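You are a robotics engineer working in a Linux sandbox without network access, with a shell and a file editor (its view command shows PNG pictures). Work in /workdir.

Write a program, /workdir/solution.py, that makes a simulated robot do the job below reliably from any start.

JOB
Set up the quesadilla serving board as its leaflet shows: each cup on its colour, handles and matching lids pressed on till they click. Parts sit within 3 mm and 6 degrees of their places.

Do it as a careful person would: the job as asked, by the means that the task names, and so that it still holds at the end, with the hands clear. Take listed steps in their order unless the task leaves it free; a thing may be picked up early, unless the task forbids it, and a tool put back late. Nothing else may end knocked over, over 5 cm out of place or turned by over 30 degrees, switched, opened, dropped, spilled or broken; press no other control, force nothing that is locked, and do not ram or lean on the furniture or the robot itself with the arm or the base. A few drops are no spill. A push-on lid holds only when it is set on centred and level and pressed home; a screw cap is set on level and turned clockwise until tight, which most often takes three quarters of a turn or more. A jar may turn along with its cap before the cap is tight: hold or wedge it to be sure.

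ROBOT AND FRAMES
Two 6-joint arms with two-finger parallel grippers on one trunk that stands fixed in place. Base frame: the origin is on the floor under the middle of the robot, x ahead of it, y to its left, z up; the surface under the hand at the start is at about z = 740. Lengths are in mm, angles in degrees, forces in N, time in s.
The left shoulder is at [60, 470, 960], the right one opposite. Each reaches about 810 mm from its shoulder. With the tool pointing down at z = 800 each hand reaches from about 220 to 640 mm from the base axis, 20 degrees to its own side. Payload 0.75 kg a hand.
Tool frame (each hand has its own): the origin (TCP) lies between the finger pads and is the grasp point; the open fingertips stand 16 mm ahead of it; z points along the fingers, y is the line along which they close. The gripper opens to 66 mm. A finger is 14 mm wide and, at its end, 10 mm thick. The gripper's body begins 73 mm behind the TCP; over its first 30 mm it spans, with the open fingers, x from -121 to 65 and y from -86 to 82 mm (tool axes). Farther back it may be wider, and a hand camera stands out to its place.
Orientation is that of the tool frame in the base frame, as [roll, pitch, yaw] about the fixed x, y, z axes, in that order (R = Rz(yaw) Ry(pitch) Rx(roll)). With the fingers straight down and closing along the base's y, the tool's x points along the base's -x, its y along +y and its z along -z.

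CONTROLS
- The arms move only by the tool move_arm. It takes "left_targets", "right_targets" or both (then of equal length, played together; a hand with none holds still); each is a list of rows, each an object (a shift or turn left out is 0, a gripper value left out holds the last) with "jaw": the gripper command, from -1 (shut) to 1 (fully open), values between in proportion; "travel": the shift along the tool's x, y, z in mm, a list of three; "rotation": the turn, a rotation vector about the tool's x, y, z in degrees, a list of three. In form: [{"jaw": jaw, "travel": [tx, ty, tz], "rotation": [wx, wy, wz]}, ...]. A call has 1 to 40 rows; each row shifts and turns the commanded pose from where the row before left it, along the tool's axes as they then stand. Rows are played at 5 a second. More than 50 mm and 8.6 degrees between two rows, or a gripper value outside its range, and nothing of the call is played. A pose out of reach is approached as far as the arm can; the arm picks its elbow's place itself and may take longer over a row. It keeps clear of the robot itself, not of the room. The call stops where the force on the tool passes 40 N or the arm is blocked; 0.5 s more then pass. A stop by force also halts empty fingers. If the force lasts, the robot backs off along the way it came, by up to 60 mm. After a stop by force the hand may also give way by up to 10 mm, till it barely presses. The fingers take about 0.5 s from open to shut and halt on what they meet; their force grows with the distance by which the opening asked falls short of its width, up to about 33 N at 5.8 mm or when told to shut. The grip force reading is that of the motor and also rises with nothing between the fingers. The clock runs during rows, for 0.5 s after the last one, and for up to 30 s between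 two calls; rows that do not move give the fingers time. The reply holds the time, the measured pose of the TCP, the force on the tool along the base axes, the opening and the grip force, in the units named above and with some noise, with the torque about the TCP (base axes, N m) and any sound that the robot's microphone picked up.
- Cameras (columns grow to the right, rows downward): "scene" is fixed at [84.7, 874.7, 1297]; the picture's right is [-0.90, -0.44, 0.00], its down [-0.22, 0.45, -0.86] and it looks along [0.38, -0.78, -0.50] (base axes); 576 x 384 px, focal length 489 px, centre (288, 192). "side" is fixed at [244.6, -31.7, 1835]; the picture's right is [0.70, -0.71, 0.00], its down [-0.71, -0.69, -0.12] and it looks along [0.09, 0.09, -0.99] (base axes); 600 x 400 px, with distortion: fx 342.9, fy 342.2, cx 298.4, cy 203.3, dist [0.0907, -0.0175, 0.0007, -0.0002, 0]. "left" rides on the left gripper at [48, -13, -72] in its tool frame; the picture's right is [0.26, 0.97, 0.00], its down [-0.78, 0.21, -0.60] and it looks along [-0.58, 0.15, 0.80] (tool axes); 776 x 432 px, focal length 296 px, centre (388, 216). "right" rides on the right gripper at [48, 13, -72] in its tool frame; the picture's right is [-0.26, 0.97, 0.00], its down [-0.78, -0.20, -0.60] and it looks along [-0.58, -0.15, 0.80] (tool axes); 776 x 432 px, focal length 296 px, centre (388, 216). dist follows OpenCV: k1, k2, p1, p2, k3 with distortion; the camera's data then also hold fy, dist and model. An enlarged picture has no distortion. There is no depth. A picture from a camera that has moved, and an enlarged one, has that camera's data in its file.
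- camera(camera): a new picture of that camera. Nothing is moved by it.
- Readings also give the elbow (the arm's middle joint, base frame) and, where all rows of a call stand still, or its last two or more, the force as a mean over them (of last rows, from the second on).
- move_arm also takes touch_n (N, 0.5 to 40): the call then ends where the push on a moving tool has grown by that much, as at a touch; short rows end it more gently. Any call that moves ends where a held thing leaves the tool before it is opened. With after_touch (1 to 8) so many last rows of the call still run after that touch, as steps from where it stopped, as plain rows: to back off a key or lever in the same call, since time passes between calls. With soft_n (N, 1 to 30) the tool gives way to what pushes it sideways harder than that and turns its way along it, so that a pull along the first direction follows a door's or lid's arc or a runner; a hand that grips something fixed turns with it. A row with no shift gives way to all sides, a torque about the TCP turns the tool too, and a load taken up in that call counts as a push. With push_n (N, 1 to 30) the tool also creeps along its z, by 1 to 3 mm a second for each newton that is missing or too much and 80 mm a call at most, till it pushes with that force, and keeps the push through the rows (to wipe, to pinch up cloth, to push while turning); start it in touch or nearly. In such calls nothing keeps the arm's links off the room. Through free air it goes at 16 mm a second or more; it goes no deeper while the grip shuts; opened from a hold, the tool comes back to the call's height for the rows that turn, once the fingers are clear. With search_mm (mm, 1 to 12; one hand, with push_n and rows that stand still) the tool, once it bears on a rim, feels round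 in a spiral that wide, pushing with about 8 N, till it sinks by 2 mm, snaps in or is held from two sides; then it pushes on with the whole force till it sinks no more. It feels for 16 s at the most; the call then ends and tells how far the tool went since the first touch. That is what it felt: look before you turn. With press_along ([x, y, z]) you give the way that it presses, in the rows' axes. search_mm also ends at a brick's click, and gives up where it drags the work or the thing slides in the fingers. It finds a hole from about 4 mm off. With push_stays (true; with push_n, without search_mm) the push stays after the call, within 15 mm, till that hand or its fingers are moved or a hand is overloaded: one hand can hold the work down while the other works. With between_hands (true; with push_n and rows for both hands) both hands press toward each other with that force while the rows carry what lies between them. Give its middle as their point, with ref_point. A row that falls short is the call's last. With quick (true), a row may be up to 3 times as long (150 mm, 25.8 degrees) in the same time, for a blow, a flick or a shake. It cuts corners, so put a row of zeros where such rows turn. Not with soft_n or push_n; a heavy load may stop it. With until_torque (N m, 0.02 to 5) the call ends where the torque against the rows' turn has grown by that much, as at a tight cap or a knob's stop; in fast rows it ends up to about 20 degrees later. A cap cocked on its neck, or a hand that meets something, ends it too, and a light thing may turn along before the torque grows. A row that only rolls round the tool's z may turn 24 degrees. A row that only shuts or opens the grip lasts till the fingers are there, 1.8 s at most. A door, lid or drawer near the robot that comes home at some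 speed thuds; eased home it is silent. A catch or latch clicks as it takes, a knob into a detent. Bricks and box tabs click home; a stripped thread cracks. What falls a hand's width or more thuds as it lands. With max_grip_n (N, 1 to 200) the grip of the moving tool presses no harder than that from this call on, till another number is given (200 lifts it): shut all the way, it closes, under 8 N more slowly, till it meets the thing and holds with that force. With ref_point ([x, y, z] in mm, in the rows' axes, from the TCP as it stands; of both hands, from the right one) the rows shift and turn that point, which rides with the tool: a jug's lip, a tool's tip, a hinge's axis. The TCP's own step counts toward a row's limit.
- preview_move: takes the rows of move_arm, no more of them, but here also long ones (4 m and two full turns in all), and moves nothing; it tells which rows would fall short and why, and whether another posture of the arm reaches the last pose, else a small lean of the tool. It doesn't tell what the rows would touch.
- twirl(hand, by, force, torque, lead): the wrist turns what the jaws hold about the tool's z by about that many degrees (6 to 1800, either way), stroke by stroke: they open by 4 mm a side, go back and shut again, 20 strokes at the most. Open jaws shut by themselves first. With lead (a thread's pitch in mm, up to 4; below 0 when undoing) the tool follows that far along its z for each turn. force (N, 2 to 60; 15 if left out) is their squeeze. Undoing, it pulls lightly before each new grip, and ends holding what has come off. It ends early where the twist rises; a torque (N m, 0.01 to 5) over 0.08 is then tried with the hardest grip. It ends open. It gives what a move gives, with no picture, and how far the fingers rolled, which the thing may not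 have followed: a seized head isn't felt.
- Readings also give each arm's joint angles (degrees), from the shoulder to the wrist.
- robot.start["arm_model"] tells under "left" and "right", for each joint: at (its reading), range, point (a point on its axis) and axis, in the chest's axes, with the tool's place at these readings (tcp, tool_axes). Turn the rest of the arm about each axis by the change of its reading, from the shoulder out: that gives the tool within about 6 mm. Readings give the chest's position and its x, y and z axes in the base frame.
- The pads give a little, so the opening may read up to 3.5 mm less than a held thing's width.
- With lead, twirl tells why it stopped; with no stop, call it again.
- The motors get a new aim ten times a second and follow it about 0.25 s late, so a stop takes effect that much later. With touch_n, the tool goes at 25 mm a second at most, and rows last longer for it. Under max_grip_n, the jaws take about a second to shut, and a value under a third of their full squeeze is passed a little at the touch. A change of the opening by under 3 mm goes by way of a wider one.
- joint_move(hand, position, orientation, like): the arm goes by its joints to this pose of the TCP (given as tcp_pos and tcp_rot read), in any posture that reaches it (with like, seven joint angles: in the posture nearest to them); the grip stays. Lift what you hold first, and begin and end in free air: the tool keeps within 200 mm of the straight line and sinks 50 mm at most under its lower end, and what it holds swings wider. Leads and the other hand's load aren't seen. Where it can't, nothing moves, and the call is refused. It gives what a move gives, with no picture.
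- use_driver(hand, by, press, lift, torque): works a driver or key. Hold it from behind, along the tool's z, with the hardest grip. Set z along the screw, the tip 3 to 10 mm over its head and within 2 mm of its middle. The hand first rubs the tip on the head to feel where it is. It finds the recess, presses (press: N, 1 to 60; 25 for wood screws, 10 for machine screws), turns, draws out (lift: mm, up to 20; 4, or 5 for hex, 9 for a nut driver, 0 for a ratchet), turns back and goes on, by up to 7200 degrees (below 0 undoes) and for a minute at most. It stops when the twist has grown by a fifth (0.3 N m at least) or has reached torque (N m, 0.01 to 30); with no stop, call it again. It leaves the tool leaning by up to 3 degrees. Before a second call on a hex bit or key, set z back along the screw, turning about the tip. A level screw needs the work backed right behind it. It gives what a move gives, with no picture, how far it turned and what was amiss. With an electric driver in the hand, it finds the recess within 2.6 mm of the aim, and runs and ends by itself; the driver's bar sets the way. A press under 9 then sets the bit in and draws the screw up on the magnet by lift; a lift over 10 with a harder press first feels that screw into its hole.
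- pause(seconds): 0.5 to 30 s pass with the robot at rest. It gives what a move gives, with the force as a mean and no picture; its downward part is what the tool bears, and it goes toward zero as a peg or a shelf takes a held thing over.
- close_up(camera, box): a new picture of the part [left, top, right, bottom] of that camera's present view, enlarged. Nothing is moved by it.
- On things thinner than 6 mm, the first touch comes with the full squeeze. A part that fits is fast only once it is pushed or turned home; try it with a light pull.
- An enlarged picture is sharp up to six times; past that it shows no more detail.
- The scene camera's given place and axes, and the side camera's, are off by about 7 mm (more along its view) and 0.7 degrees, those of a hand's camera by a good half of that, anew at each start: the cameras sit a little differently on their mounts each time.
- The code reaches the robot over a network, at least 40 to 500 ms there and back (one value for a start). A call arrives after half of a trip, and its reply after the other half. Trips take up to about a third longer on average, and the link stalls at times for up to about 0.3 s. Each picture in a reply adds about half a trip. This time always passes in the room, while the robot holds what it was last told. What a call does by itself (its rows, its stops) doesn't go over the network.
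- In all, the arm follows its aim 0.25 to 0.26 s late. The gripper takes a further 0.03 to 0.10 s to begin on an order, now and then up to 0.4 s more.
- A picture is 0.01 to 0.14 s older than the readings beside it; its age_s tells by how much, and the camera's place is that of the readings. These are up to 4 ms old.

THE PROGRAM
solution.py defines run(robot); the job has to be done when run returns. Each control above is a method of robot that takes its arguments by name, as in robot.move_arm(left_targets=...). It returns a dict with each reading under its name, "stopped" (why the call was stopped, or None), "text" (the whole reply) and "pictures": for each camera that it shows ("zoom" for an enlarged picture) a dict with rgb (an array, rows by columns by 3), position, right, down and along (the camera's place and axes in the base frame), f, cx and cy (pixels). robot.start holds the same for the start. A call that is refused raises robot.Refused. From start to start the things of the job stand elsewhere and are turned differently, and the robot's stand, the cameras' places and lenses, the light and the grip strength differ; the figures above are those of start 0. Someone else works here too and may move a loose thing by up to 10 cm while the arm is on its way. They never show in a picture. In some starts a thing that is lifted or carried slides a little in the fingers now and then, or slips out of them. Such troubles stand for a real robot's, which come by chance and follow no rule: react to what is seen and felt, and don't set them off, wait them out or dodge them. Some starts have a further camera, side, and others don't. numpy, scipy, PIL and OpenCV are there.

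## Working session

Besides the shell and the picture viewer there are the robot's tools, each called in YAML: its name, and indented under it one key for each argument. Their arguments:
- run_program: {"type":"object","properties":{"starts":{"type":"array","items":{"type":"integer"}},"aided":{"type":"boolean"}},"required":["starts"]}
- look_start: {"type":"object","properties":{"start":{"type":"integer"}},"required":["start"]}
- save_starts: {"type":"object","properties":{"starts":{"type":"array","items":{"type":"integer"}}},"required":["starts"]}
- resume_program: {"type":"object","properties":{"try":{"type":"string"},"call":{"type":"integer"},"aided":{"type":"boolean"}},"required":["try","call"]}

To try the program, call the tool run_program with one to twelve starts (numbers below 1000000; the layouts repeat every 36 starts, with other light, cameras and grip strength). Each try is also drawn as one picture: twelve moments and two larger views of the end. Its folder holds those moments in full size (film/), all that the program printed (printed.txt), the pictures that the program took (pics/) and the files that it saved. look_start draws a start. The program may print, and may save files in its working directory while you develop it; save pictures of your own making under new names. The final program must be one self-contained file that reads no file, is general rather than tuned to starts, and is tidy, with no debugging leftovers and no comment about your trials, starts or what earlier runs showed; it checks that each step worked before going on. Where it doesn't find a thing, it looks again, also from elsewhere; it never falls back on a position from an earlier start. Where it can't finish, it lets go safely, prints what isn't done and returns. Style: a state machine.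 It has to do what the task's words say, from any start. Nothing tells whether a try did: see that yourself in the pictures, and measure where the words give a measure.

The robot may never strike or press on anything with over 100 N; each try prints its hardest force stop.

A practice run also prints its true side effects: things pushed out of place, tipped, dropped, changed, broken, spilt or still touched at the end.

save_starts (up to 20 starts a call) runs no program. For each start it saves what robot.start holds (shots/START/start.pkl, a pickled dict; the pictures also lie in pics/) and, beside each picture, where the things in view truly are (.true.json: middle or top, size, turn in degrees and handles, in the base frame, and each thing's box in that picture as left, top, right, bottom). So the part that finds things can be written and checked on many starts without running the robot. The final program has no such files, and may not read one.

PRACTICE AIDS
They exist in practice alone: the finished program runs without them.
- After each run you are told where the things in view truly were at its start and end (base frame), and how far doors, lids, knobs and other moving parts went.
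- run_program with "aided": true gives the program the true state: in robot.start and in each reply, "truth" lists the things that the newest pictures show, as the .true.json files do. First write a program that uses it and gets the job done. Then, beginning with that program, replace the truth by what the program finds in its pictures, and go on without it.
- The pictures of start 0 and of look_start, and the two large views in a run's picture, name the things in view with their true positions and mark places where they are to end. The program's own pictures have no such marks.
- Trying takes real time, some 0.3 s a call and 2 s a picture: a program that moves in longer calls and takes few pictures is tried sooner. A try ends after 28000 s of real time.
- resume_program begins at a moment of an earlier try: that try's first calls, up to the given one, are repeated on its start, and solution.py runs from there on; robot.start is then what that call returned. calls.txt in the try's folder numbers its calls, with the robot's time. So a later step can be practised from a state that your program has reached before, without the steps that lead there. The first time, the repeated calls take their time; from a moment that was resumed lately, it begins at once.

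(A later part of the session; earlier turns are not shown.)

```bash
cd /workdir/dev; cat p1_geom.py
```

```text
import collections
import enum
import functools
import itertools
import re

import cv2
import numpy as np
from scipy.optimize import least_squares
from scipy.spatial import ConvexHull
from scipy.spatial.transform import Rotation

# ---------------------------------------------------------------- geometry (mm, degrees)

RAD = np.pi / 180
GRAIN = 0.75
UP = np.array([0.0, 0.0, 1.0])
DOWN = np.diag([-1.0, 1.0, -1.0])


def rot(vector):
    return Rotation.from_rotvec(np.asarray(vector, float) * RAD).as_matrix()


def rotvec(R):
    return Rotation.from_matrix(R[..., :3, :3]).as_rotvec() / RAD


def turn(axis, angle):
    """The 4x4 turn about coordinate axis 0, 1 or 2."""
    T, c, s = np.eye(4), np.cos(angle * RAD), np.sin(angle * RAD)
    i, j = (axis + 1) % 3, (axis + 2) % 3
    T[i, i], T[i, j], T[j, i], T[j, j] = c, -s, s, c
    return T


def pose(R=None, p=(0, 0, 0)):
    T = np.eye(4)
    if R is not None:
        T[:3, :3] = R
    T[:3, 3] = p
    return T


def shift(x=0.0, y=0.0, z=0.0):
    return pose(None, (x, y, z))


def flat(x, y, z, yaw=0.0):
    return shift(x, y, z) @ turn(2, yaw)


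def inv(T):
    return pose(T[:3, :3].T, -T[:3, :3].T @ T[:3, 3])


def apply(T, points):
    return np.asarray(points, float) @ T[:3, :3].T + T[:3, 3]


def nudge(T, d):
    """T shifted by d[:3] and turned by d[3:], both in its own axes."""
    return T @ pose(rot(d[3:]), d[:3])


def offset(A, B):
    """The nudge that takes A to B."""
    D = inv(A) @ B
    return np.r_[D[:3, 3], rotvec(D)]


def yaw_of(T):
    return np.arctan2(T[1, 0], T[0, 0]) / RAD


def lean_of(T):
    return np.arccos(np.clip(T[2, 2], -1, 1)) / RAD


def norm(v):
    return float(np.linalg.norm(v))


def apart(A, B):
    return norm((A - B)[:2, 3])


def unit(v):
    return v / (np.linalg.norm(v, axis=-1, keepdims=True) + 1e-12)


# ---------------------------------------------------------------- arm kinematics

HANDS = ("left", "right")
SIDE, OTHER = {"left": 1, "right": -1}, {"left": "right", "right": "left"}
SHOULDER = {hand: np.array([60.0, 470.0 * SIDE[hand], 960.0]) for hand in HANDS}
UPPER_ARM, FOREARM, HAND_LENGTH = 305.85, 300.0, 199.7
REACH = 597.0


def forward(hand, q):
    T = pose(None, SHOULDER[hand]) @ turn(2, q[0]) @ turn(1, q[1]) @ shift(UPPER_ARM)
    T = T @ turn(1, q[2]) @ shift(FOREARM) @ turn(0, q[3]) @ turn(1, q[4]) @ turn(0, q[5])
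    return T @ shift(HAND_LENGTH) @ turn(1, 90)


def wrist(hand, T):
    """The wrist's centre, seen from the shoulder."""
    return T[..., :3, 3] - HAND_LENGTH * T[..., :3, 2] - SHOULDER[hand]


def inverse(hand, T):
    w = wrist(hand, T)
    cos = np.clip((w @ w - UPPER_ARM ** 2 - FOREARM ** 2) / (2 * UPPER_ARM * FOREARM), -1, 1)
    elbow = np.arccos(cos)
    pitch = -np.arctan2(w[2], norm(w[:2])) - np.arctan2(FOREARM * np.sin(elbow), UPPER_ARM + FOREARM * cos)
    q = np.array([np.arctan2(w[1], w[0]), pitch, elbow]) / RAD
    M = (turn(2, q[0]) @ turn(1, q[1] + q[2])).T @ pose(T[:3, :3]) @ turn(1, -90)
    rest = [np.arctan2(M[1, 0], -M[2, 0]), np.arccos(np.clip(M[0, 0], -1, 1)), np.arctan2(M[0, 1], M[0, 2])]
    return np.r_[q, np.array(rest) / RAD]


def nominal_mount(hand):
    """The hand camera's frame (right, down, along) in the tool frame, before calibration."""
    s = SIDE[hand]
    U, _, V = np.linalg.svd([[0.256 * s, -0.7757, -0.5768], [0.9667, 0.2054 * s, 0.1528 * s], [0, -0.5966, 0.8024]])
    return pose(U @ V, (48.2, -12.8 * s, -72.6))


# ---------------------------------------------------------------- shapes

class Solid:
    """A convex piece: its corners, its planes, and samples along its edges."""

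    def __init__(self, points, step=2.0, drawn=True):
        points = np.asarray(points, float)
        hull = ConvexHull(points)
        self.corners = points[hull.vertices]
        self.planes = np.unique(hull.equations.round(4), axis=0)
        self.centre = (self.corners.min(0) + self.corners.max(0)) / 2
        self.radius = np.linalg.norm(self.corners - self.centre, axis=1).max()
        rows = []
        for i, facet in enumerate(hull.simplices if drawn else []):
            for k, j in enumerate(hull.neighbors[i]):
                n1, n2 = hull.equations[i, :3], hull.equations[j, :3]
                if j > i and n1 @ n2 < 0.9995:
                    a, b = points[np.delete(facet, k)]
                    count = max(1, round(norm(b - a) / step))
                    rows += [np.r_[a + (b - a) * (m + 0.5) / count, unit(b - a), n1, n2, norm(b - a) / count / step]
                             for m in range(count)]
        self.edges = np.array(rows).reshape(-1, 13)
        self.struts = points[np.vstack([hull.simplices[:, :2], hull.simplices[:, 1:], hull.simplices[:, ::2]])]

    def depth(self, points):
        """How far each point lies outside (negative: inside), by the nearest plane."""
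        return (points @ self.planes[:, :3].T + self.planes[:, 3]).max(1)

    def hides(self, eye, points, margin):
        """Which points are hidden from the eye by this piece, grown by the margin."""
        rays = points - eye
        along = np.clip(rays @ (self.centre - eye) / (rays * rays).sum(1), 0, 1)
        near = np.linalg.norm(eye + along[:, None] * rays - self.centre, axis=1) < self.radius + margin + 1
        if near.any():
            start = self.planes[:, :3] @ eye + self.planes[:, 3] - margin
            slope = rays[near] @ self.planes[:, :3].T
            t = -start / np.where(np.abs(slope) < 1e-9, 1e-9, slope)
            enter = np.where(slope < 0, t, 0).max(1)
            near[near] = enter < np.where(slope >= 0, t, 1).min(1).clip(None, 1)
        return near


def box(x0, x1, y0, y1, z0, z1):
    return np.array([(x, y, z) for x in (x0, x1) for y in (y0, y1) for z in (z0, z1)], float)


def ring(radius, count):
    a = np.arange(count) * 2 * np.pi / count
    return np.c_[radius * np.cos(a), radius * np.sin(a), 0 * a]


def lathe(profile, sides=32, x=0.0, y=0.0):
    a = np.arange(sides) * 2 * np.pi / sides
    grow = 2 / (1 + np.cos(np.pi / sides))
    return np.vstack([np.c_[x + r * grow * np.cos(a), y + r * grow * np.sin(a), z + 0 * a] for r, z in profile])


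def slab(outline, thickness):
    """An outline in the x-z plane, thickened along y."""
    return np.array([(x, y, z) for x, z in outline for y in (-thickness / 2, thickness / 2)], float)


def loop(points, step, contrast=(0, 0, 0), weight=1.0, trim=0.0):
    """Marks along a closed outline on a level face: place, tangent, inward way, contrast, weight."""
    points, rows = np.asarray(points, float), []
    for a, b in zip(points, np.roll(points, -1, 0)):
        length, t = norm(b - a), unit(b - a)
        count = max(1, round((length - 2 * trim) / step))
        rows += [np.r_[a + t * (trim + (length - 2 * trim) * (m + 0.5) / count), t, np.cross(UP, t), contrast, weight]
                 for m in range(count)]
    return np.array(rows)


def circle(x, y, z, r, step, contrast=(0, 0, 0), weight=1.0):
    sides = max(8, round(2 * np.pi * r / step))
    a = np.arange(sides) * 2 * np.pi / sides
    r = r / np.cos(np.pi / sides)
    return loop(np.c_[x + r * np.cos(a), y + r * np.sin(a), z + 0 * a], 1e3, contrast, weight)


class Shape:
    """Convex pieces with drawn marks on them. The contrast of an edge is the way in which the
    colour features change when going inward across it; all zero if that isn't known."""

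    def __init__(self, solids, marks=(), contrast=(0, 0, 0), crease=0.5):
        self.solids, self.contrasts, self.crease = solids, np.broadcast_to(contrast, (len(solids), 3)), crease
        self.marks = np.vstack(marks) if len(marks) else np.zeros((0, 13))
        self.corners = np.vstack([s.corners for s in solids])

    def skin(self):
        """Points on the surface, about 3 mm apart along the edges."""
        points = np.vstack([np.linspace(a, b, 2 + int(norm(b - a) / 3)) for s in self.solids for a, b in s.struts])
        return points[np.unique(np.floor(points / 3), axis=0, return_index=True)[1]]

    def hides(self, eye, points, margin):
        hidden = np.zeros(len(points), bool)
        for solid in self.solids:
            hidden |= solid.hides(eye, points, margin)
        return hidden

    def seen_marks(self, eye):
        marks = self.marks[self.marks[:, 2] < eye[2]]
        return marks[~self.hides(eye, marks[:, :3], -0.3)]

    def outline(self, eye):
        """All edge samples that can be seen from the eye, in the form of marks."""
        found = [self.seen_marks(eye)]
        for solid, contrast in zip(self.solids, self.contrasts):
            E = solid.edges
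            front1, front2 = (((eye - E[:, :3]) * E[:, k:k + 3]).sum(1) > 0 for k in (6, 9))
            rim = front1 != front2
            keep = rim | (front1 & front2 & ((E[:, 6:9] * E[:, 9:12]).sum(1) < 0.6) & (self.crease > 0))
            E, rim = E[keep], rim[keep]
            seen, backed = np.ones(len(E), bool), np.zeros(len(E), bool)
            beyond = E[:, :3] + 100 * unit(E[:, :3] - eye)
            for other in self.solids:
                if other is not solid and len(E):
                    seen &= ~other.hides(eye, E[:, :3], 0.2)
                    backed |= other.hides(eye, beyond, 0.0)
            free = rim & ~backed
            marks = np.c_[E[:, :6], -(E[:, 6:9] + E[:, 9:12]), free[:, None] * contrast,
                          E[:, 12] * np.where(free, 1.0, self.crease)]
            found.append(marks[seen & (marks[:, 12] > 0)])
        return np.vstack(found)


def moved(shape, A, B):
    """How far a shape's corners move, at the most, from one pose to another."""
    return np.linalg.norm(apply(A, shape.corners) - apply(B, shape.corners), axis=1).max()


class Group:
    """Shapes that stand fixed to each other, each with its pose in the group's frame. The first counts most."""

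    def __init__(self, members):
        self.members = members
        self.corners = np.vstack([apply(T, shape.corners) for shape, T in members])

    def outline(self, eye):
        found = []
        for i, (shape, T) in enumerate(self.members):
            marks = shape.outline(apply(inv(T), eye))
            marks = np.c_[apply(T, marks[:, :3]), marks[:, 3:6] @ T[:3, :3].T, marks[:, 6:9] @ T[:3, :3].T, marks[:, 9:]]
            found.append(np.c_[marks[:, :12], marks[:, 12] * (0.4 if i else 1), np.full(len(marks), i)])
        marks = np.vstack(found)
        for i, (shape, T) in enumerate(self.members):
            back = inv(T)
            marks = marks[~shape.hides(apply(back, eye), apply(back, marks[:, :3]), 0.3) | (marks[:, 13] == i)]
        return marks[:, :13]


# ---------------------------------------------------------------- pictures and model fitting

def camera_frame(picture):
    U, _, V = np.linalg.svd(np.array([picture["right"], picture["down"], picture["along"]]).T)
    return pose(U @ V, picture["position"])


class View:
    """A picture with its camera frame and its colour features (brightness, redness, yellowness)."""

    def __init__(self, picture, frame, blockers=()):
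        self.frame, self.blockers = frame, list(blockers)
        self.f, self.centre = picture["f"], np.array([picture["cx"], picture["cy"]]) - 0.5
        rgb = picture["rgb"].astype(np.float32)
        self.size = np.array(rgb.shape[1::-1])
        self.rgb = rgb / max(np.percentile(rgb[::4, ::4].mean(2), 88), 8.0)
        log = np.log(self.rgb + 0.06)
        light = 2 * np.sqrt(self.rgb @ np.float32([0.3, 0.59, 0.11]) + 0.01)
        self.features = np.dstack([light, 0.7 * (log[..., 0] - log[..., 1]), 0.7 * (log[..., 1] - log[..., 2])])
        self.blurred, self.classes = {}, {}

    @property
    def eye(self):
        return self.frame[:3, 3]

    def smooth(self, sigma):
        sigma = round(sigma * 5) / 5
        if sigma not in self.blurred:
            self.blurred[sigma] = cv2.GaussianBlur(self.features, (0, 0), sigma)
        return self.blurred[sigma]

    def free(self):
        """The pixels that no blocker covers."""
        mask = np.ones(self.size[::-1], np.uint8)
        for shape, T in self.blockers:
            for solid in shape.solids:
                corners = apply(T, solid.corners)
                if ((corners - self.eye) @ self.frame[:3, 2]).max() > 0:
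                    hull = cv2.convexHull(self.project(corners).clip(-3e4, 3e4).astype(np.int32))
                    cv2.fillConvexPoly(mask, hull, 0)
        return cv2.erode(mask, np.ones((7, 7)))

    def project(self, points):
        X = apply(inv(self.frame), points)
        return self.centre + self.f * X[..., :2] / np.maximum(X[..., 2:], 1.0)

    def cast(self, pixels, z):
        """Where the rays through the pixels meet the level plane at height z."""
        pixels = np.asarray(pixels, float)
        rays = np.c_[(pixels - self.centre) / self.f, np.ones(len(pixels))] @ self.frame[:3, :3].T
        return self.eye + rays * ((z - self.eye[2]) / np.minimum(rays[:, 2], -1e-3))[:, None]

    def sees(self, points, blockers=(), margin=1.5):
        uv = self.project(points)
        seen = ((uv > 3) & (uv < self.size - 4)).all(1) & ((points - self.eye) @ self.frame[:3, 2] > 15)
        for shape, T in self.blockers + list(blockers):
            if seen.any():
                back = inv(T)
                seen[seen] = ~shape.hides(apply(back, self.eye), apply(back, points[seen]), margin)
        return seen

    def sample(self, pixels, sigma=0.6):
        return cv2.remap(self.smooth(sigma), np.atleast_3d(pixels).astype(np.float32), None, cv2.INTER_LINEAR,
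                         borderMode=cv2.BORDER_REPLICATE)


class Edges:
    """The edges that a shape at a pose should show in a view, and how they move when it is nudged.
    They are measured in grains: pixels, or more than that where a pixel is finer than the shapes are true."""

    def __init__(self, view, shape, T, blockers):
        marks = shape.outline(apply(inv(T), view.eye))
        self.total = marks[:, 12].sum()
        marks = marks[view.sees(apply(T, marks[:, :3]), blockers)]
        self.view, self.marks, self.contrast = view, marks, marks[:, 9:12]
        M = inv(view.frame) @ T
        X, R = apply(M, marks[:, :3]), M[:3, :3]
        self.uv = view.centre + view.f * X[:, :2] / X[:, 2:]
        tangent = marks[:, 3:6] @ R.T
        tangent = tangent[:, :2] - X[:, :2] / X[:, 2:] * tangent[:, 2:]
        self.weight = marks[:, 12] * np.clip(1.5 * np.linalg.norm(tangent, axis=1), 0, 1)
        self.tangent = unit(tangent)
        normal = self.tangent[:, ::-1] * (1, -1)
        slope = np.c_[normal, -(normal * X[:, :2]).sum(1) / X[:, 2]] * (view.f / X[:, 2:]) @ R
        inward = np.where((slope * marks[:, 6:9]).sum(1) < 0, -1.0, 1.0)[:, None]
        grain = np.clip(GRAIN * view.f / X[:, 2:], 1, 2.4)
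        self.normal, slope = normal * inward * grain, slope * inward / grain
        self.tangent, self.blur = self.tangent * grain, 0.6 * np.median(grain) if len(X) else 0.6
        self.jacobian = np.c_[slope, np.cross(marks[:, :3], slope) * RAD]

    def responses(self, half, step):
        """Edge strength along each sample's normal, at 2 * half + 1 places."""
        k = np.arange(-half - 1, half + 2) * step
        line = self.uv[:, None] + k[None, :, None] * self.normal[:, None]
        along = 1.3 * step * self.tangent[:, None]
        values = sum(self.view.sample(line + s * along, self.blur * step) for s in (-1, 0, 1)) / 3
        change = (values[:, 2:] - values[:, :-2]) / 2
        strength = np.linalg.norm(change, axis=2)
        signed = (change * self.contrast[:, None]).sum(2)
        known = self.contrast.any(1)[:, None]
        inside = ((line > 0) & (line < self.view.size - 1)).all(2)[:, 1:-1]
        return np.where(known, np.sqrt(np.clip(signed, 0, None) * strength), strength) * inside


class Fit:
    """A fitted pose with its support (share of the seen edges found) and its information matrix."""

    def __init__(self, T, support=0.0, seen=0.0, share=0.0, information=None):
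        self.T, self.support, self.seen, self.share = T, support, seen, share
        self.information = np.zeros((6, 6)) if information is None else information


def search(edges, spread, start, rng):
    """The best nudge (in standard deviations) over whole response profiles, by cross-entropy search."""
    moves = np.hstack([e.jacobian.T for e in edges]).T @ spread
    step = float(np.clip(np.percentile(np.linalg.norm(moves, axis=1), 80) / 8, 1.0, 6.0))
    half = 30
    table = np.vstack([e.responses(half, step) for e in edges])
    table = table / (table + 0.04)
    table = (table - table.mean(1, keepdims=True)) * np.concatenate([e.weight for e in edges])[:, None]
    table[:, [0, -1]] = 0
    pick = rng.permutation(len(table))[:350]
    table, moves = table[pick].astype(np.float32), (moves[pick] / step).astype(np.float32)
    rows = np.arange(len(table)) * table.shape[1]
    scale = np.abs(table).max(1).sum() + 1e-6

    def score(z):
        index = np.clip(z.astype(np.float32) @ moves.T + (half + 0.5), 0, 2 * half).astype(np.int32)
        return table.ravel()[index + rows].sum(1) / scale - 0.006 * ((z + start) ** 2).sum(1)

    n = spread.shape[1]
    z = np.vstack([np.zeros(n), rng.normal(size=(4000, n)) * rng.choice([0.4, 0.9, 1.4], (4000, 1)) - start])
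    for width in (0.35, 0.2, 0.12, 0.07, 0.04):
        elite = z[np.argsort(-score(z))[:24]]
        z = np.vstack([elite, np.repeat(elite, 30, 0) + rng.normal(size=(720, n)) * width])
    return z[np.argmax(score(z))], step


def track(views, shape, T, sigma, blockers=(), coarse=True):
    """Fits a shape to one or more views. sigma holds the prior's standard deviations of a nudge
    of T, or is a matrix whose columns are such nudges."""
    sigma = np.asarray(sigma, float)
    spread = np.diag(sigma)[:, sigma > 0] if sigma.ndim == 1 else sigma
    z, rng, step = np.zeros(spread.shape[1]), np.random.default_rng(0), 1.0

    def edges_now():
        found = [Edges(view, shape, nudge(T, spread @ z), blockers) for view in views]
        return [e for e in found if len(e.uv)]

    for narrow in (1.0, 0.35) if coarse else ():
        edges = edges_now()
        if sum(len(e.uv) for e in edges) < 8:
            return Fit(T)
        dz, step = search(edges, spread * narrow, z * (narrow == 1), rng)
        z = z + dz * narrow
    for half, step in ((4, min(max(step, 1.5), 3.0)), (4, 1.0), (3, 1.0)):
        edges = edges_now()
        if sum(len(e.uv) for e in edges) < 8:
            return Fit(T)
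        table = np.vstack([e.responses(half, step) for e in edges])
        rows = np.arange(len(table))
        peak = (table * np.exp(-0.5 * (np.arange(-half, half + 1) / half) ** 2))[:, 1:-1].argmax(1) + 1
        a, b, c = table[rows, peak - 1], table[rows, peak], table[rows, peak + 1]
        found = (peak - half + np.clip((a - c) / (2 * (a - 2 * b + c) - 1e-9), -1, 1)) * step
        weight = np.concatenate([e.weight for e in edges])
        quality = b ** 2 / (b ** 2 + 0.02 ** 2) * (b > 0.9 * np.maximum(a, c))
        J = np.vstack([e.jacobian for e in edges])
        A, dz = J @ spread, 0 * z
        for _ in range(6):
            agree = quality / (1 + ((found - A @ dz) / (0.45 * half * step)) ** 2) ** 2
            w = weight * agree * min(1.0, 60 / weight.sum())
            dz = np.linalg.solve(A.T @ (A * w[:, None]) + np.eye(len(z)), A.T @ (w * found) - z)
        z = z + dz
    seen = sum(e.marks[:, 12].sum() for e in edges)
    return Fit(nudge(T, spread @ z), float(weight @ agree / weight.sum()), float(weight.sum()),
               float(seen / sum(e.total for e in edges)), J.T @ (J * w[:, None]))
```

```bash
cd /workdir/dev; cat p2_shapes.py p5_plan.py
```

```text
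# ---------------------------------------------------------------- the things of the job

TABLE_Z, BOARD_Z = 740.0, 764.0
SLOTS = [-112.0 + 29 * k for k in range(5)]
WELL_U, HOLE_U, PEG_U, PEG_V = 54.0, 105.0, 143.0, 36.0
RACK_SLOTS, RACK_HOLES, RACK_HOLE_Y = (-60, -30, 0, 30, 60), (-50, 0, 50), -80
DISH_Z = 68.5
LANES = {"red": -63.0, "white": 0.0, "green": 63.0}
DARKER, YELLOWER = (-1, 0, 0), (0, 0, 1)
TINT = {"red": (0, 1, 0), "white": (0.7, -0.5, -0.5), "green": (0, -1, 0)}


def rectangle(x0, x1, y0, y1, z=0.0):
    return [(x0, y0, z), (x1, y0, z), (x1, y1, z), (x0, y1, z)]


class BoardShape(Shape):
    """The board, with its origin in the middle of its top and x toward the wells."""

    def __init__(self):
        marks = [loop(rectangle(u - 3.6, u + 3.6, -25.6, 25.6), 3, DARKER, trim=1) for u in SLOTS]
        for colour, v in LANES.items():
            marks += [circle(WELL_U, v, -9.6, 14, 3, TINT[colour]), circle(WELL_U, v, 0, 24, 4, DARKER, 0.4),
                      circle(HOLE_U, v, 0, 4.8, 2, DARKER)]
        marks.append(loop(rectangle(-160, 160, -100, 100), 6, DARKER, 0.5, trim=2))
        super().__init__([Solid(box(-160, 160, -100, 100, -24, 0), drawn=False)], marks)

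    def seen_marks(self, eye):
        place, inward = self.marks[:, :3], self.marks[:, 6:9]
        at_top = place + (eye - place) * (place[:, 2:] / (place[:, 2:] - eye[2]))
        sunk = (place[:, 2] < 0) & (np.linalg.norm((at_top - place - 14 * inward)[:, :2], axis=1) > 22.5)
        facing = ((eye - place) * inward).sum(1) < 0
        near_side = (self.marks[:, 12] == 0.5) & facing
        return self.marks[~(sunk | near_side)]


def rack_shape():
    slots = [loop(rectangle(x - 3.6, x + 3.6, -25.6, 25.6, 18), 3, DARKER, 0.6, trim=1) for x in RACK_SLOTS]
    holes = [circle(x, RACK_HOLE_Y, 18, 4.8, 2, DARKER, 0.6) for x in RACK_HOLES]
    return Shape([Solid(box(-72.4, 72.4, -96.5, 48.7, 0, 18))], slots + holes, crease=0.7)


def cup_shape(colour):
    wall, rim = lathe([(20.2, 0), (23.4, 18), (25.2, 31.8)]), lathe([(26, 31.8), (26, 32.7), (25.1, 33.6)])
    return Shape([Solid(wall, drawn=False), Solid(rim)], [circle(0, 0, 33.6, 22.8, 2, weight=0.7)], TINT[colour], 0.8)


def lid_shape(colour):
    return Shape([Solid(lathe([(26.7, 5), (26.7, 8.1), (26, 8.8)])), Solid(lathe([(7.4, 8.8), (7.4, 21.6)], 16), 1.5),
                  Solid(lathe([(8.3, 21.6), (8.3, 23.5), (7.3, 24.5)], 16), 1.5)], contrast=TINT[colour], crease=0.3)


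def rounded(x, z, radius, count=5):
    """A quarter circle that rounds the corner at (x, z)."""
    return [(x - radius + radius * np.cos(a), z - radius + radius * np.sin(a)) for a in np.linspace(0, np.pi / 2, count)]


def handle_shape():
    bar = np.vstack([box(-49.7 + 6.9 - y, 49.7 - 6.9 + y, -y, y, 32.3 - z, 32.3 + z) for y, z in rounded(6.9, 5.8, 3.5, 3)])
    posts = [Solid(lathe([(7.9, 0), (7.9, 26.5)], 16, x)) for x in (-PEG_V, PEG_V)]
    return Shape([Solid(bar)] + posts, contrast=DARKER, crease=0)


def divider_shape():
    plate = [(side * x, z) for side in (1, -1) for x, z in rounded(41, 45.8, 8) + [(41, 12)]]
    return Shape([Solid(slab(plate, 5.8)), Solid(box(-25, 25, -2.9, 2.9, 0, 12))], crease=0.7)


def spoon_shape():
    dish = [np.insert(ring(k, 24)[:, :2] * (11.2, 16.1) + (0, DISH_Z), 1, y, axis=1)
            for k, y in ((1, -2.45), (0.945, -0.2), (0.66, 1.8), (0.35, 2.75))]
    return Shape([Solid(lathe([(3.9, 0), (3.9, 55.6)], 12), 2.5), Solid(np.vstack(dish), 1.2)], crease=0.1)


def quesadilla_shape():
    arc, inner = (ring(1, 32)[:17, :2] * size for size in ((51.9, 50.8), (51.1, 49.1)))
    seams = [np.r_[np.insert(a + t * (b - a), 1, side * 4.6), np.insert(unit(b - a), 1, 0), 0, -side, 0, YELLOWER, 1]
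             for side in (1, -1) for a, b in zip(arc, arc[1:]) for t in (1 / 6, 3 / 6, 5 / 6)]
    layers = [Solid(slab(inner, 9.1), 0.7)] + [Solid(slab(arc, 2.8) + (0, y, 0)) for y in (-5.95, 5.95)]
    return Shape(layers, [np.array(seams)], [YELLOWER, (0, 0, 0), (0, 0, 0)], crease=0)


FINGER_WEDGE = np.array([(x, y, 16.0) for x in (8.2, -1.7) for y in (0.1, 1.95)]
                        + [(x, y, -36.4) for x in (18.65, -20.7) for y in (5.4, 25.0)])
FINGER_ROOT = np.array([(x, y, z) for x, z, y0, y1 in ((18, -36, 5, 25), (-21, -36, 5, 25), (25, -46, 6, 30),
                                                       (28, -58, 6, 32), (25, -75, 6, 34), (-32, -60, 6, 32),
                                                       (-32, -75, 6, 34)) for y in (y0, y1)], float)
FINGERTIP = np.array([3.3, 0.0, 16.0])
FINGER = [Solid(box(-3.7, 10.3, 0, 10, -4, 16)), Solid(FINGER_WEDGE), Solid(FINGER_ROOT)]
HAND_BODY = [Solid(box(*sides), drawn=False) for sides in ((-122, -30, -28, 28, -140, -92), (-32, 32, -86, 86, -115, -73),
                                                           (30, 66, -32, 32, -105, -68), (-45, 45, -45, 45, -230, -110))]


@functools.lru_cache(maxsize=None)
def fingers(opening, drawn=False):
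    return Shape([Solid((piece + (0, opening / 2, 0)) * (1, side, 1), 1.0, drawn and piece is FINGER_WEDGE)
                  for side in (1, -1) for piece in (FINGER_WEDGE, FINGER_ROOT)], contrast=DARKER, crease=0)


class Kind:
    """A sort of part. Its origin is the middle of its foot, and x is its long axis. It is gripped across y
    at grip_z, where it is so wide, with the jaws open by spare more; it enters its seat by depth."""

    def __init__(self, name, shape, colour=None, width=0.0, grip_z=0.0, spare=0.0, squeeze=0.0, depth=0.0, round_=False):
        self.name, self.shape, self.colour, self.round = name, shape, colour, round_
        self.title, self.clicks = f"{colour} {name}" if round_ else name, name in ("handle", "lid")
        self.width, self.grip_z, self.spare, self.squeeze, self.depth = width, grip_z, spare, squeeze, depth
        self.height = shape.corners[:, 2].max()
        self.turns = range(0, 360, 15) if round_ else (0, 180)
        self.leans = sorted(range(0 if round_ or name == "spoon" else -56, 57, 8), key=abs)


BOARD = Kind("board", BoardShape())
RACK = Kind("rack", rack_shape(), "grey")
HANDLE = Kind("handle", handle_shape(), "black", 14, 33, 18, 200, 10)
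DIVIDER = Kind("divider", divider_shape(), None, 6, 35, 12, 200, 12)
SPOON = Kind("spoon", spoon_shape(), None, 7, 46, 24, 22, 14)
QUESADILLA = Kind("quesadilla", quesadilla_shape(), "orange", 15, 44, 10, 15, 34)
CUPS = {c: Kind("cup", cup_shape(c), c, 52, 29, 14, 20, 9, True) for c in LANES}
LIDS = {c: Kind("lid", lid_shape(c), c, 16, 19, 18, 200, 5, True) for c in LANES}
RACK_SEATS = [(DIVIDER, flat(x, 0, 6, 90)) for x in RACK_SLOTS] + [(SPOON, flat(x, RACK_HOLE_Y, 4)) for x in RACK_HOLES]
LEAFLET_STEPS = [
    [(HANDLE, flat(u, 0, 0, 90)) for u in (-PEG_U, PEG_U)],
    [(DIVIDER, flat(u, 0, -12, 90)) for u in SLOTS],
    [(CUPS[c], flat(WELL_U, v, -9)) for c, v in LANES.items()],
    [(LIDS[c], flat(WELL_U, v, 19.5)) for c, v in LANES.items()],
    [(SPOON, flat(HOLE_U, v, -14)) for v in LANES.values()],
    [(QUESADILLA, flat(u + 14.5, 0, 0, 90)) for u in SLOTS[:4]],
]


class Thing:
    """Something in the room. If it stands in a carrier (the board, the rack or a hand), it moves with that."""

    def __init__(self, kind, local=None, carrier=None):
        self.kind, self.local, self.carrier = kind, local, carrier

    @property
    def located(self):
        return self.local is not None and (self.carrier is None or self.carrier.located)

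    @property
    def T(self):
        return self.carrier.T @ self.local if self.carrier else self.local

    def put(self, T, carrier=None):
        self.carrier, self.local = carrier, inv(carrier.T) @ T if carrier else T


class Seat(Thing):
    """A place for a part, which it enters by depth. One that belongs to no step of the leaflet is a stop on the way."""

    def __init__(self, kind, local, carrier, depth=0.0, step=None):
        super().__init__(kind, local, carrier)
        self.depth, self.step = depth, step
        self.part, self.tries, self.correction, self.attempts = None, 0, 0.0, []


# ---------------------------------------------------------------- planning grips

class Room:
    """The things as obstacles for the hand. The fingers may nudge a part aside by the give."""

    def __init__(self, things, give):
        self.give = give
        self.cloud = np.vstack([apply(thing.T, thing.kind.shape.skin) for thing in things])
        self.slabs = [(thing.kind.shape.solids[0], inv(thing.T)) for thing in things if thing.kind in (BOARD, RACK)]

    def gap(self, solids, points, corners, give=0.0):
        gaps = [solid.depth(points).min(initial=99.0) + give for solid in solids] + [corners[:, 2].min() - TABLE_Z]
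        return min(gaps + [slab_.depth(apply(back, corners)).min() for slab_, back in self.slabs])

    def crowding(self, T, opening):
        """A cost for how near the fingers and the hand's body come to things."""
        points = apply(inv(T), self.cloud[np.linalg.norm(self.cloud - T[:3, 3], axis=1) < 190])
        mirrored = np.c_[points[:, 0], np.abs(points[:, 1]) - opening / 2, points[:, 2]]
        finger = self.gap(FINGER, mirrored[np.abs(points[:, 0]) < 45], apply(T, fingers(round(opening)).corners), self.give)
        corners = apply(T, np.vstack([solid.corners for solid in HAND_BODY]))
        body = self.gap(HAND_BODY, points[points[:, 2] < -45], corners)
        if finger < 0.5 or body < 3:
            return np.inf
        at_leaflet = (corners[:, 0] - 0.3 * (corners[:, 2] - TABLE_Z)).max() - 700
        return (6 * ramp(finger, 6, 0) ** 2 + 6 * ramp(body, 16, 2) ** 2 + 8 * ramp(at_leaflet, 0, 50) ** 2
                + 3 * ramp(corners[:, 2].min(), 785, 755))


Grip = collections.namedtuple("Grip", "cost pose opening")
Carry = collections.namedtuple("Carry", "cost hand lean grip held")
NO_GRIP, NO_CARRY = Grip(np.inf, None, None), Carry(np.inf, None, None, None, None)
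PADS = shift(*FINGERTIP - (0, 0, 7))


def grip_on(kind, lean, twist=0.0):
    """A way to grip a part, with the tool's pose in the part's frame. The tool leans about the line along
    which the jaws close. If it is also twisted about the upright, the closing jaws turn the part that much."""
    G = flat(0, 0, kind.grip_z, twist) @ turn(1, -lean) @ pose(DOWN) @ inv(PADS)
    return Grip(2.0 * bool(twist) + (twist / 18) ** 2, G, kind.width + kind.spare + 0.6 * abs(twist))


def grips_on(kind, lean, twists):
    """The ways to take a part. A quesadilla that stands between others leaves room for a narrow opening only."""
    grips = [grip_on(kind, lean, twist) for twist in twists]
    return grips + [Grip(1.0, grips[0].pose, letting_go(kind, None).opening)] * (kind is QUESADILLA)


def clamped(held, G):
    """A part's pose in the hand for a grip G. From the planned grip it can only slide in the plane of the pads."""
    return inv(nudge(held, offset(held, G) * (1, 0, 1, 0, 1, 0)))


def letting_go(kind, held):
    return Grip(0.0, held, kind.width + kind.spare * {"cup": 1.0, "spoon": 1.0, "quesadilla": 0.45}.get(kind.name, 0.6))


def looking(hand, kind, T, near):
    """Where the tool halts to look at what it is to grip at pose T. From far it sees both ends of a quesadilla."""
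    up, back, aside = (14, 18, 0) if near else (20, 50, 30 * (kind is QUESADILLA))
    return drawn_in(hand, shift(z=up) @ T @ shift(x=aside, z=-back))


def strain(hand, T, slack=0.0):
    """A cost for how near to its limits the arm comes at a pose and while lifting from it."""
    if not (can_reach(hand, T, slack) and can_reach(hand, shift(z=45) @ T, slack)
            and within_limits(inverse(hand, drawn_in(hand, shift(z=105) @ T)), 3.0 + slack)):
        return np.inf
    q = inverse(hand, T)
    return (3 * ramp(norm(wrist(hand, T)), 540, REACH) ** 2 + 2 * ramp(q[1], -19, -13) ** 2
            + (q[3] / 110) ** 4 + ramp(q[4], 40, 12) + (q[5] / 150) ** 4)


def stance(room, hand, kind, T, grips, leaving, slack=0.0):
    """The cheapest of the grips on a part that is at a pose; the part's symmetry adds more of them."""
    options = [Grip(cost + strain(hand, T @ turn(2, yaw) @ G, slack), turn(2, yaw) @ G, opening)
               for cost, G, opening in grips for yaw in kind.turns]
    best = NO_GRIP
    for cost, G, opening in sorted(options, key=lambda option: option.cost):
        if cost >= best.cost:
            break
        cost += room.crowding(T @ G, opening)
        if cost < best.cost and not leaving:
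            cost += 0.5 * sum(room.crowding(looking(hand, kind, T @ G, near), WIDE_OPEN) for near in (True, False))
        if cost < best.cost:
            best = Grip(cost, G, opening)
    return best


def plan_carry(room, source, seat, twists=(0,), limit=np.inf):
    """The cheapest way for one hand to take a part from a pose to a seat. Ways that were tried before cost more."""
    best, kind = NO_CARRY, seat.kind
    for lean, hand in itertools.product(kind.leans, HANDS):
        cost = (lean / 25) ** 2 + sum(1.5 for way in seat.attempts[1:] if way.hand == hand and abs(way.lean - lean) < 12)
        held = grip_on(kind, lean).pose
        if cost < min(best.cost, limit):
            cost += stance(room, hand, kind, seat.T, [letting_go(kind, held)], True).cost
        if cost < min(best.cost, limit):
            grip = stance(room, hand, kind, source, grips_on(kind, lean, twists), False)
            if cost + grip.cost < min(best.cost, limit):
                held = min((turn(2, yaw) @ held for yaw in kind.turns), key=lambda G: norm(offset(G, grip.pose)[3:]))
                best = Carry(cost + grip.cost, hand, lean, grip, held)
    return best


def twists_of(world, part):
    """How far a part can be turned where it stands."""
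    if part.carrier or part.kind.round:
        return (0,)
    return [0] + [twist for twist in (12, -12, 24, -24, 36, -36, 48, -48) if world.is_free(part, part.T @ turn(2, twist))]


def plan_move(world, parts, goal, stops, give):
    """Which of the parts to take, how, and where to: to the goal, or first to a stop from which it can be passed on."""
    best, cost = (None, None, None), np.inf
    rooms = {part: Room(world.things(part), give) for part in parts}
    for part in parts:
        carry = plan_carry(rooms[part], part.T, goal, twists_of(world, part), cost)
        if carry.cost < cost:
            best, cost = (part, carry, goal), carry.cost
    for part in (part for part in parts if part.carrier is not world.board or cost == np.inf):
        for stop in stops if cost > 9 else ():
            onward = plan_carry(rooms[part], stop.T, goal, limit=cost - 5)
            if onward.hand:
                carry = plan_carry(rooms[part], part.T, stop, twists_of(world, part), cost - 5 - onward.cost)
                if carry.hand:
                    best, cost = (part, carry, stop), carry.cost + onward.cost + 5
    return best
```

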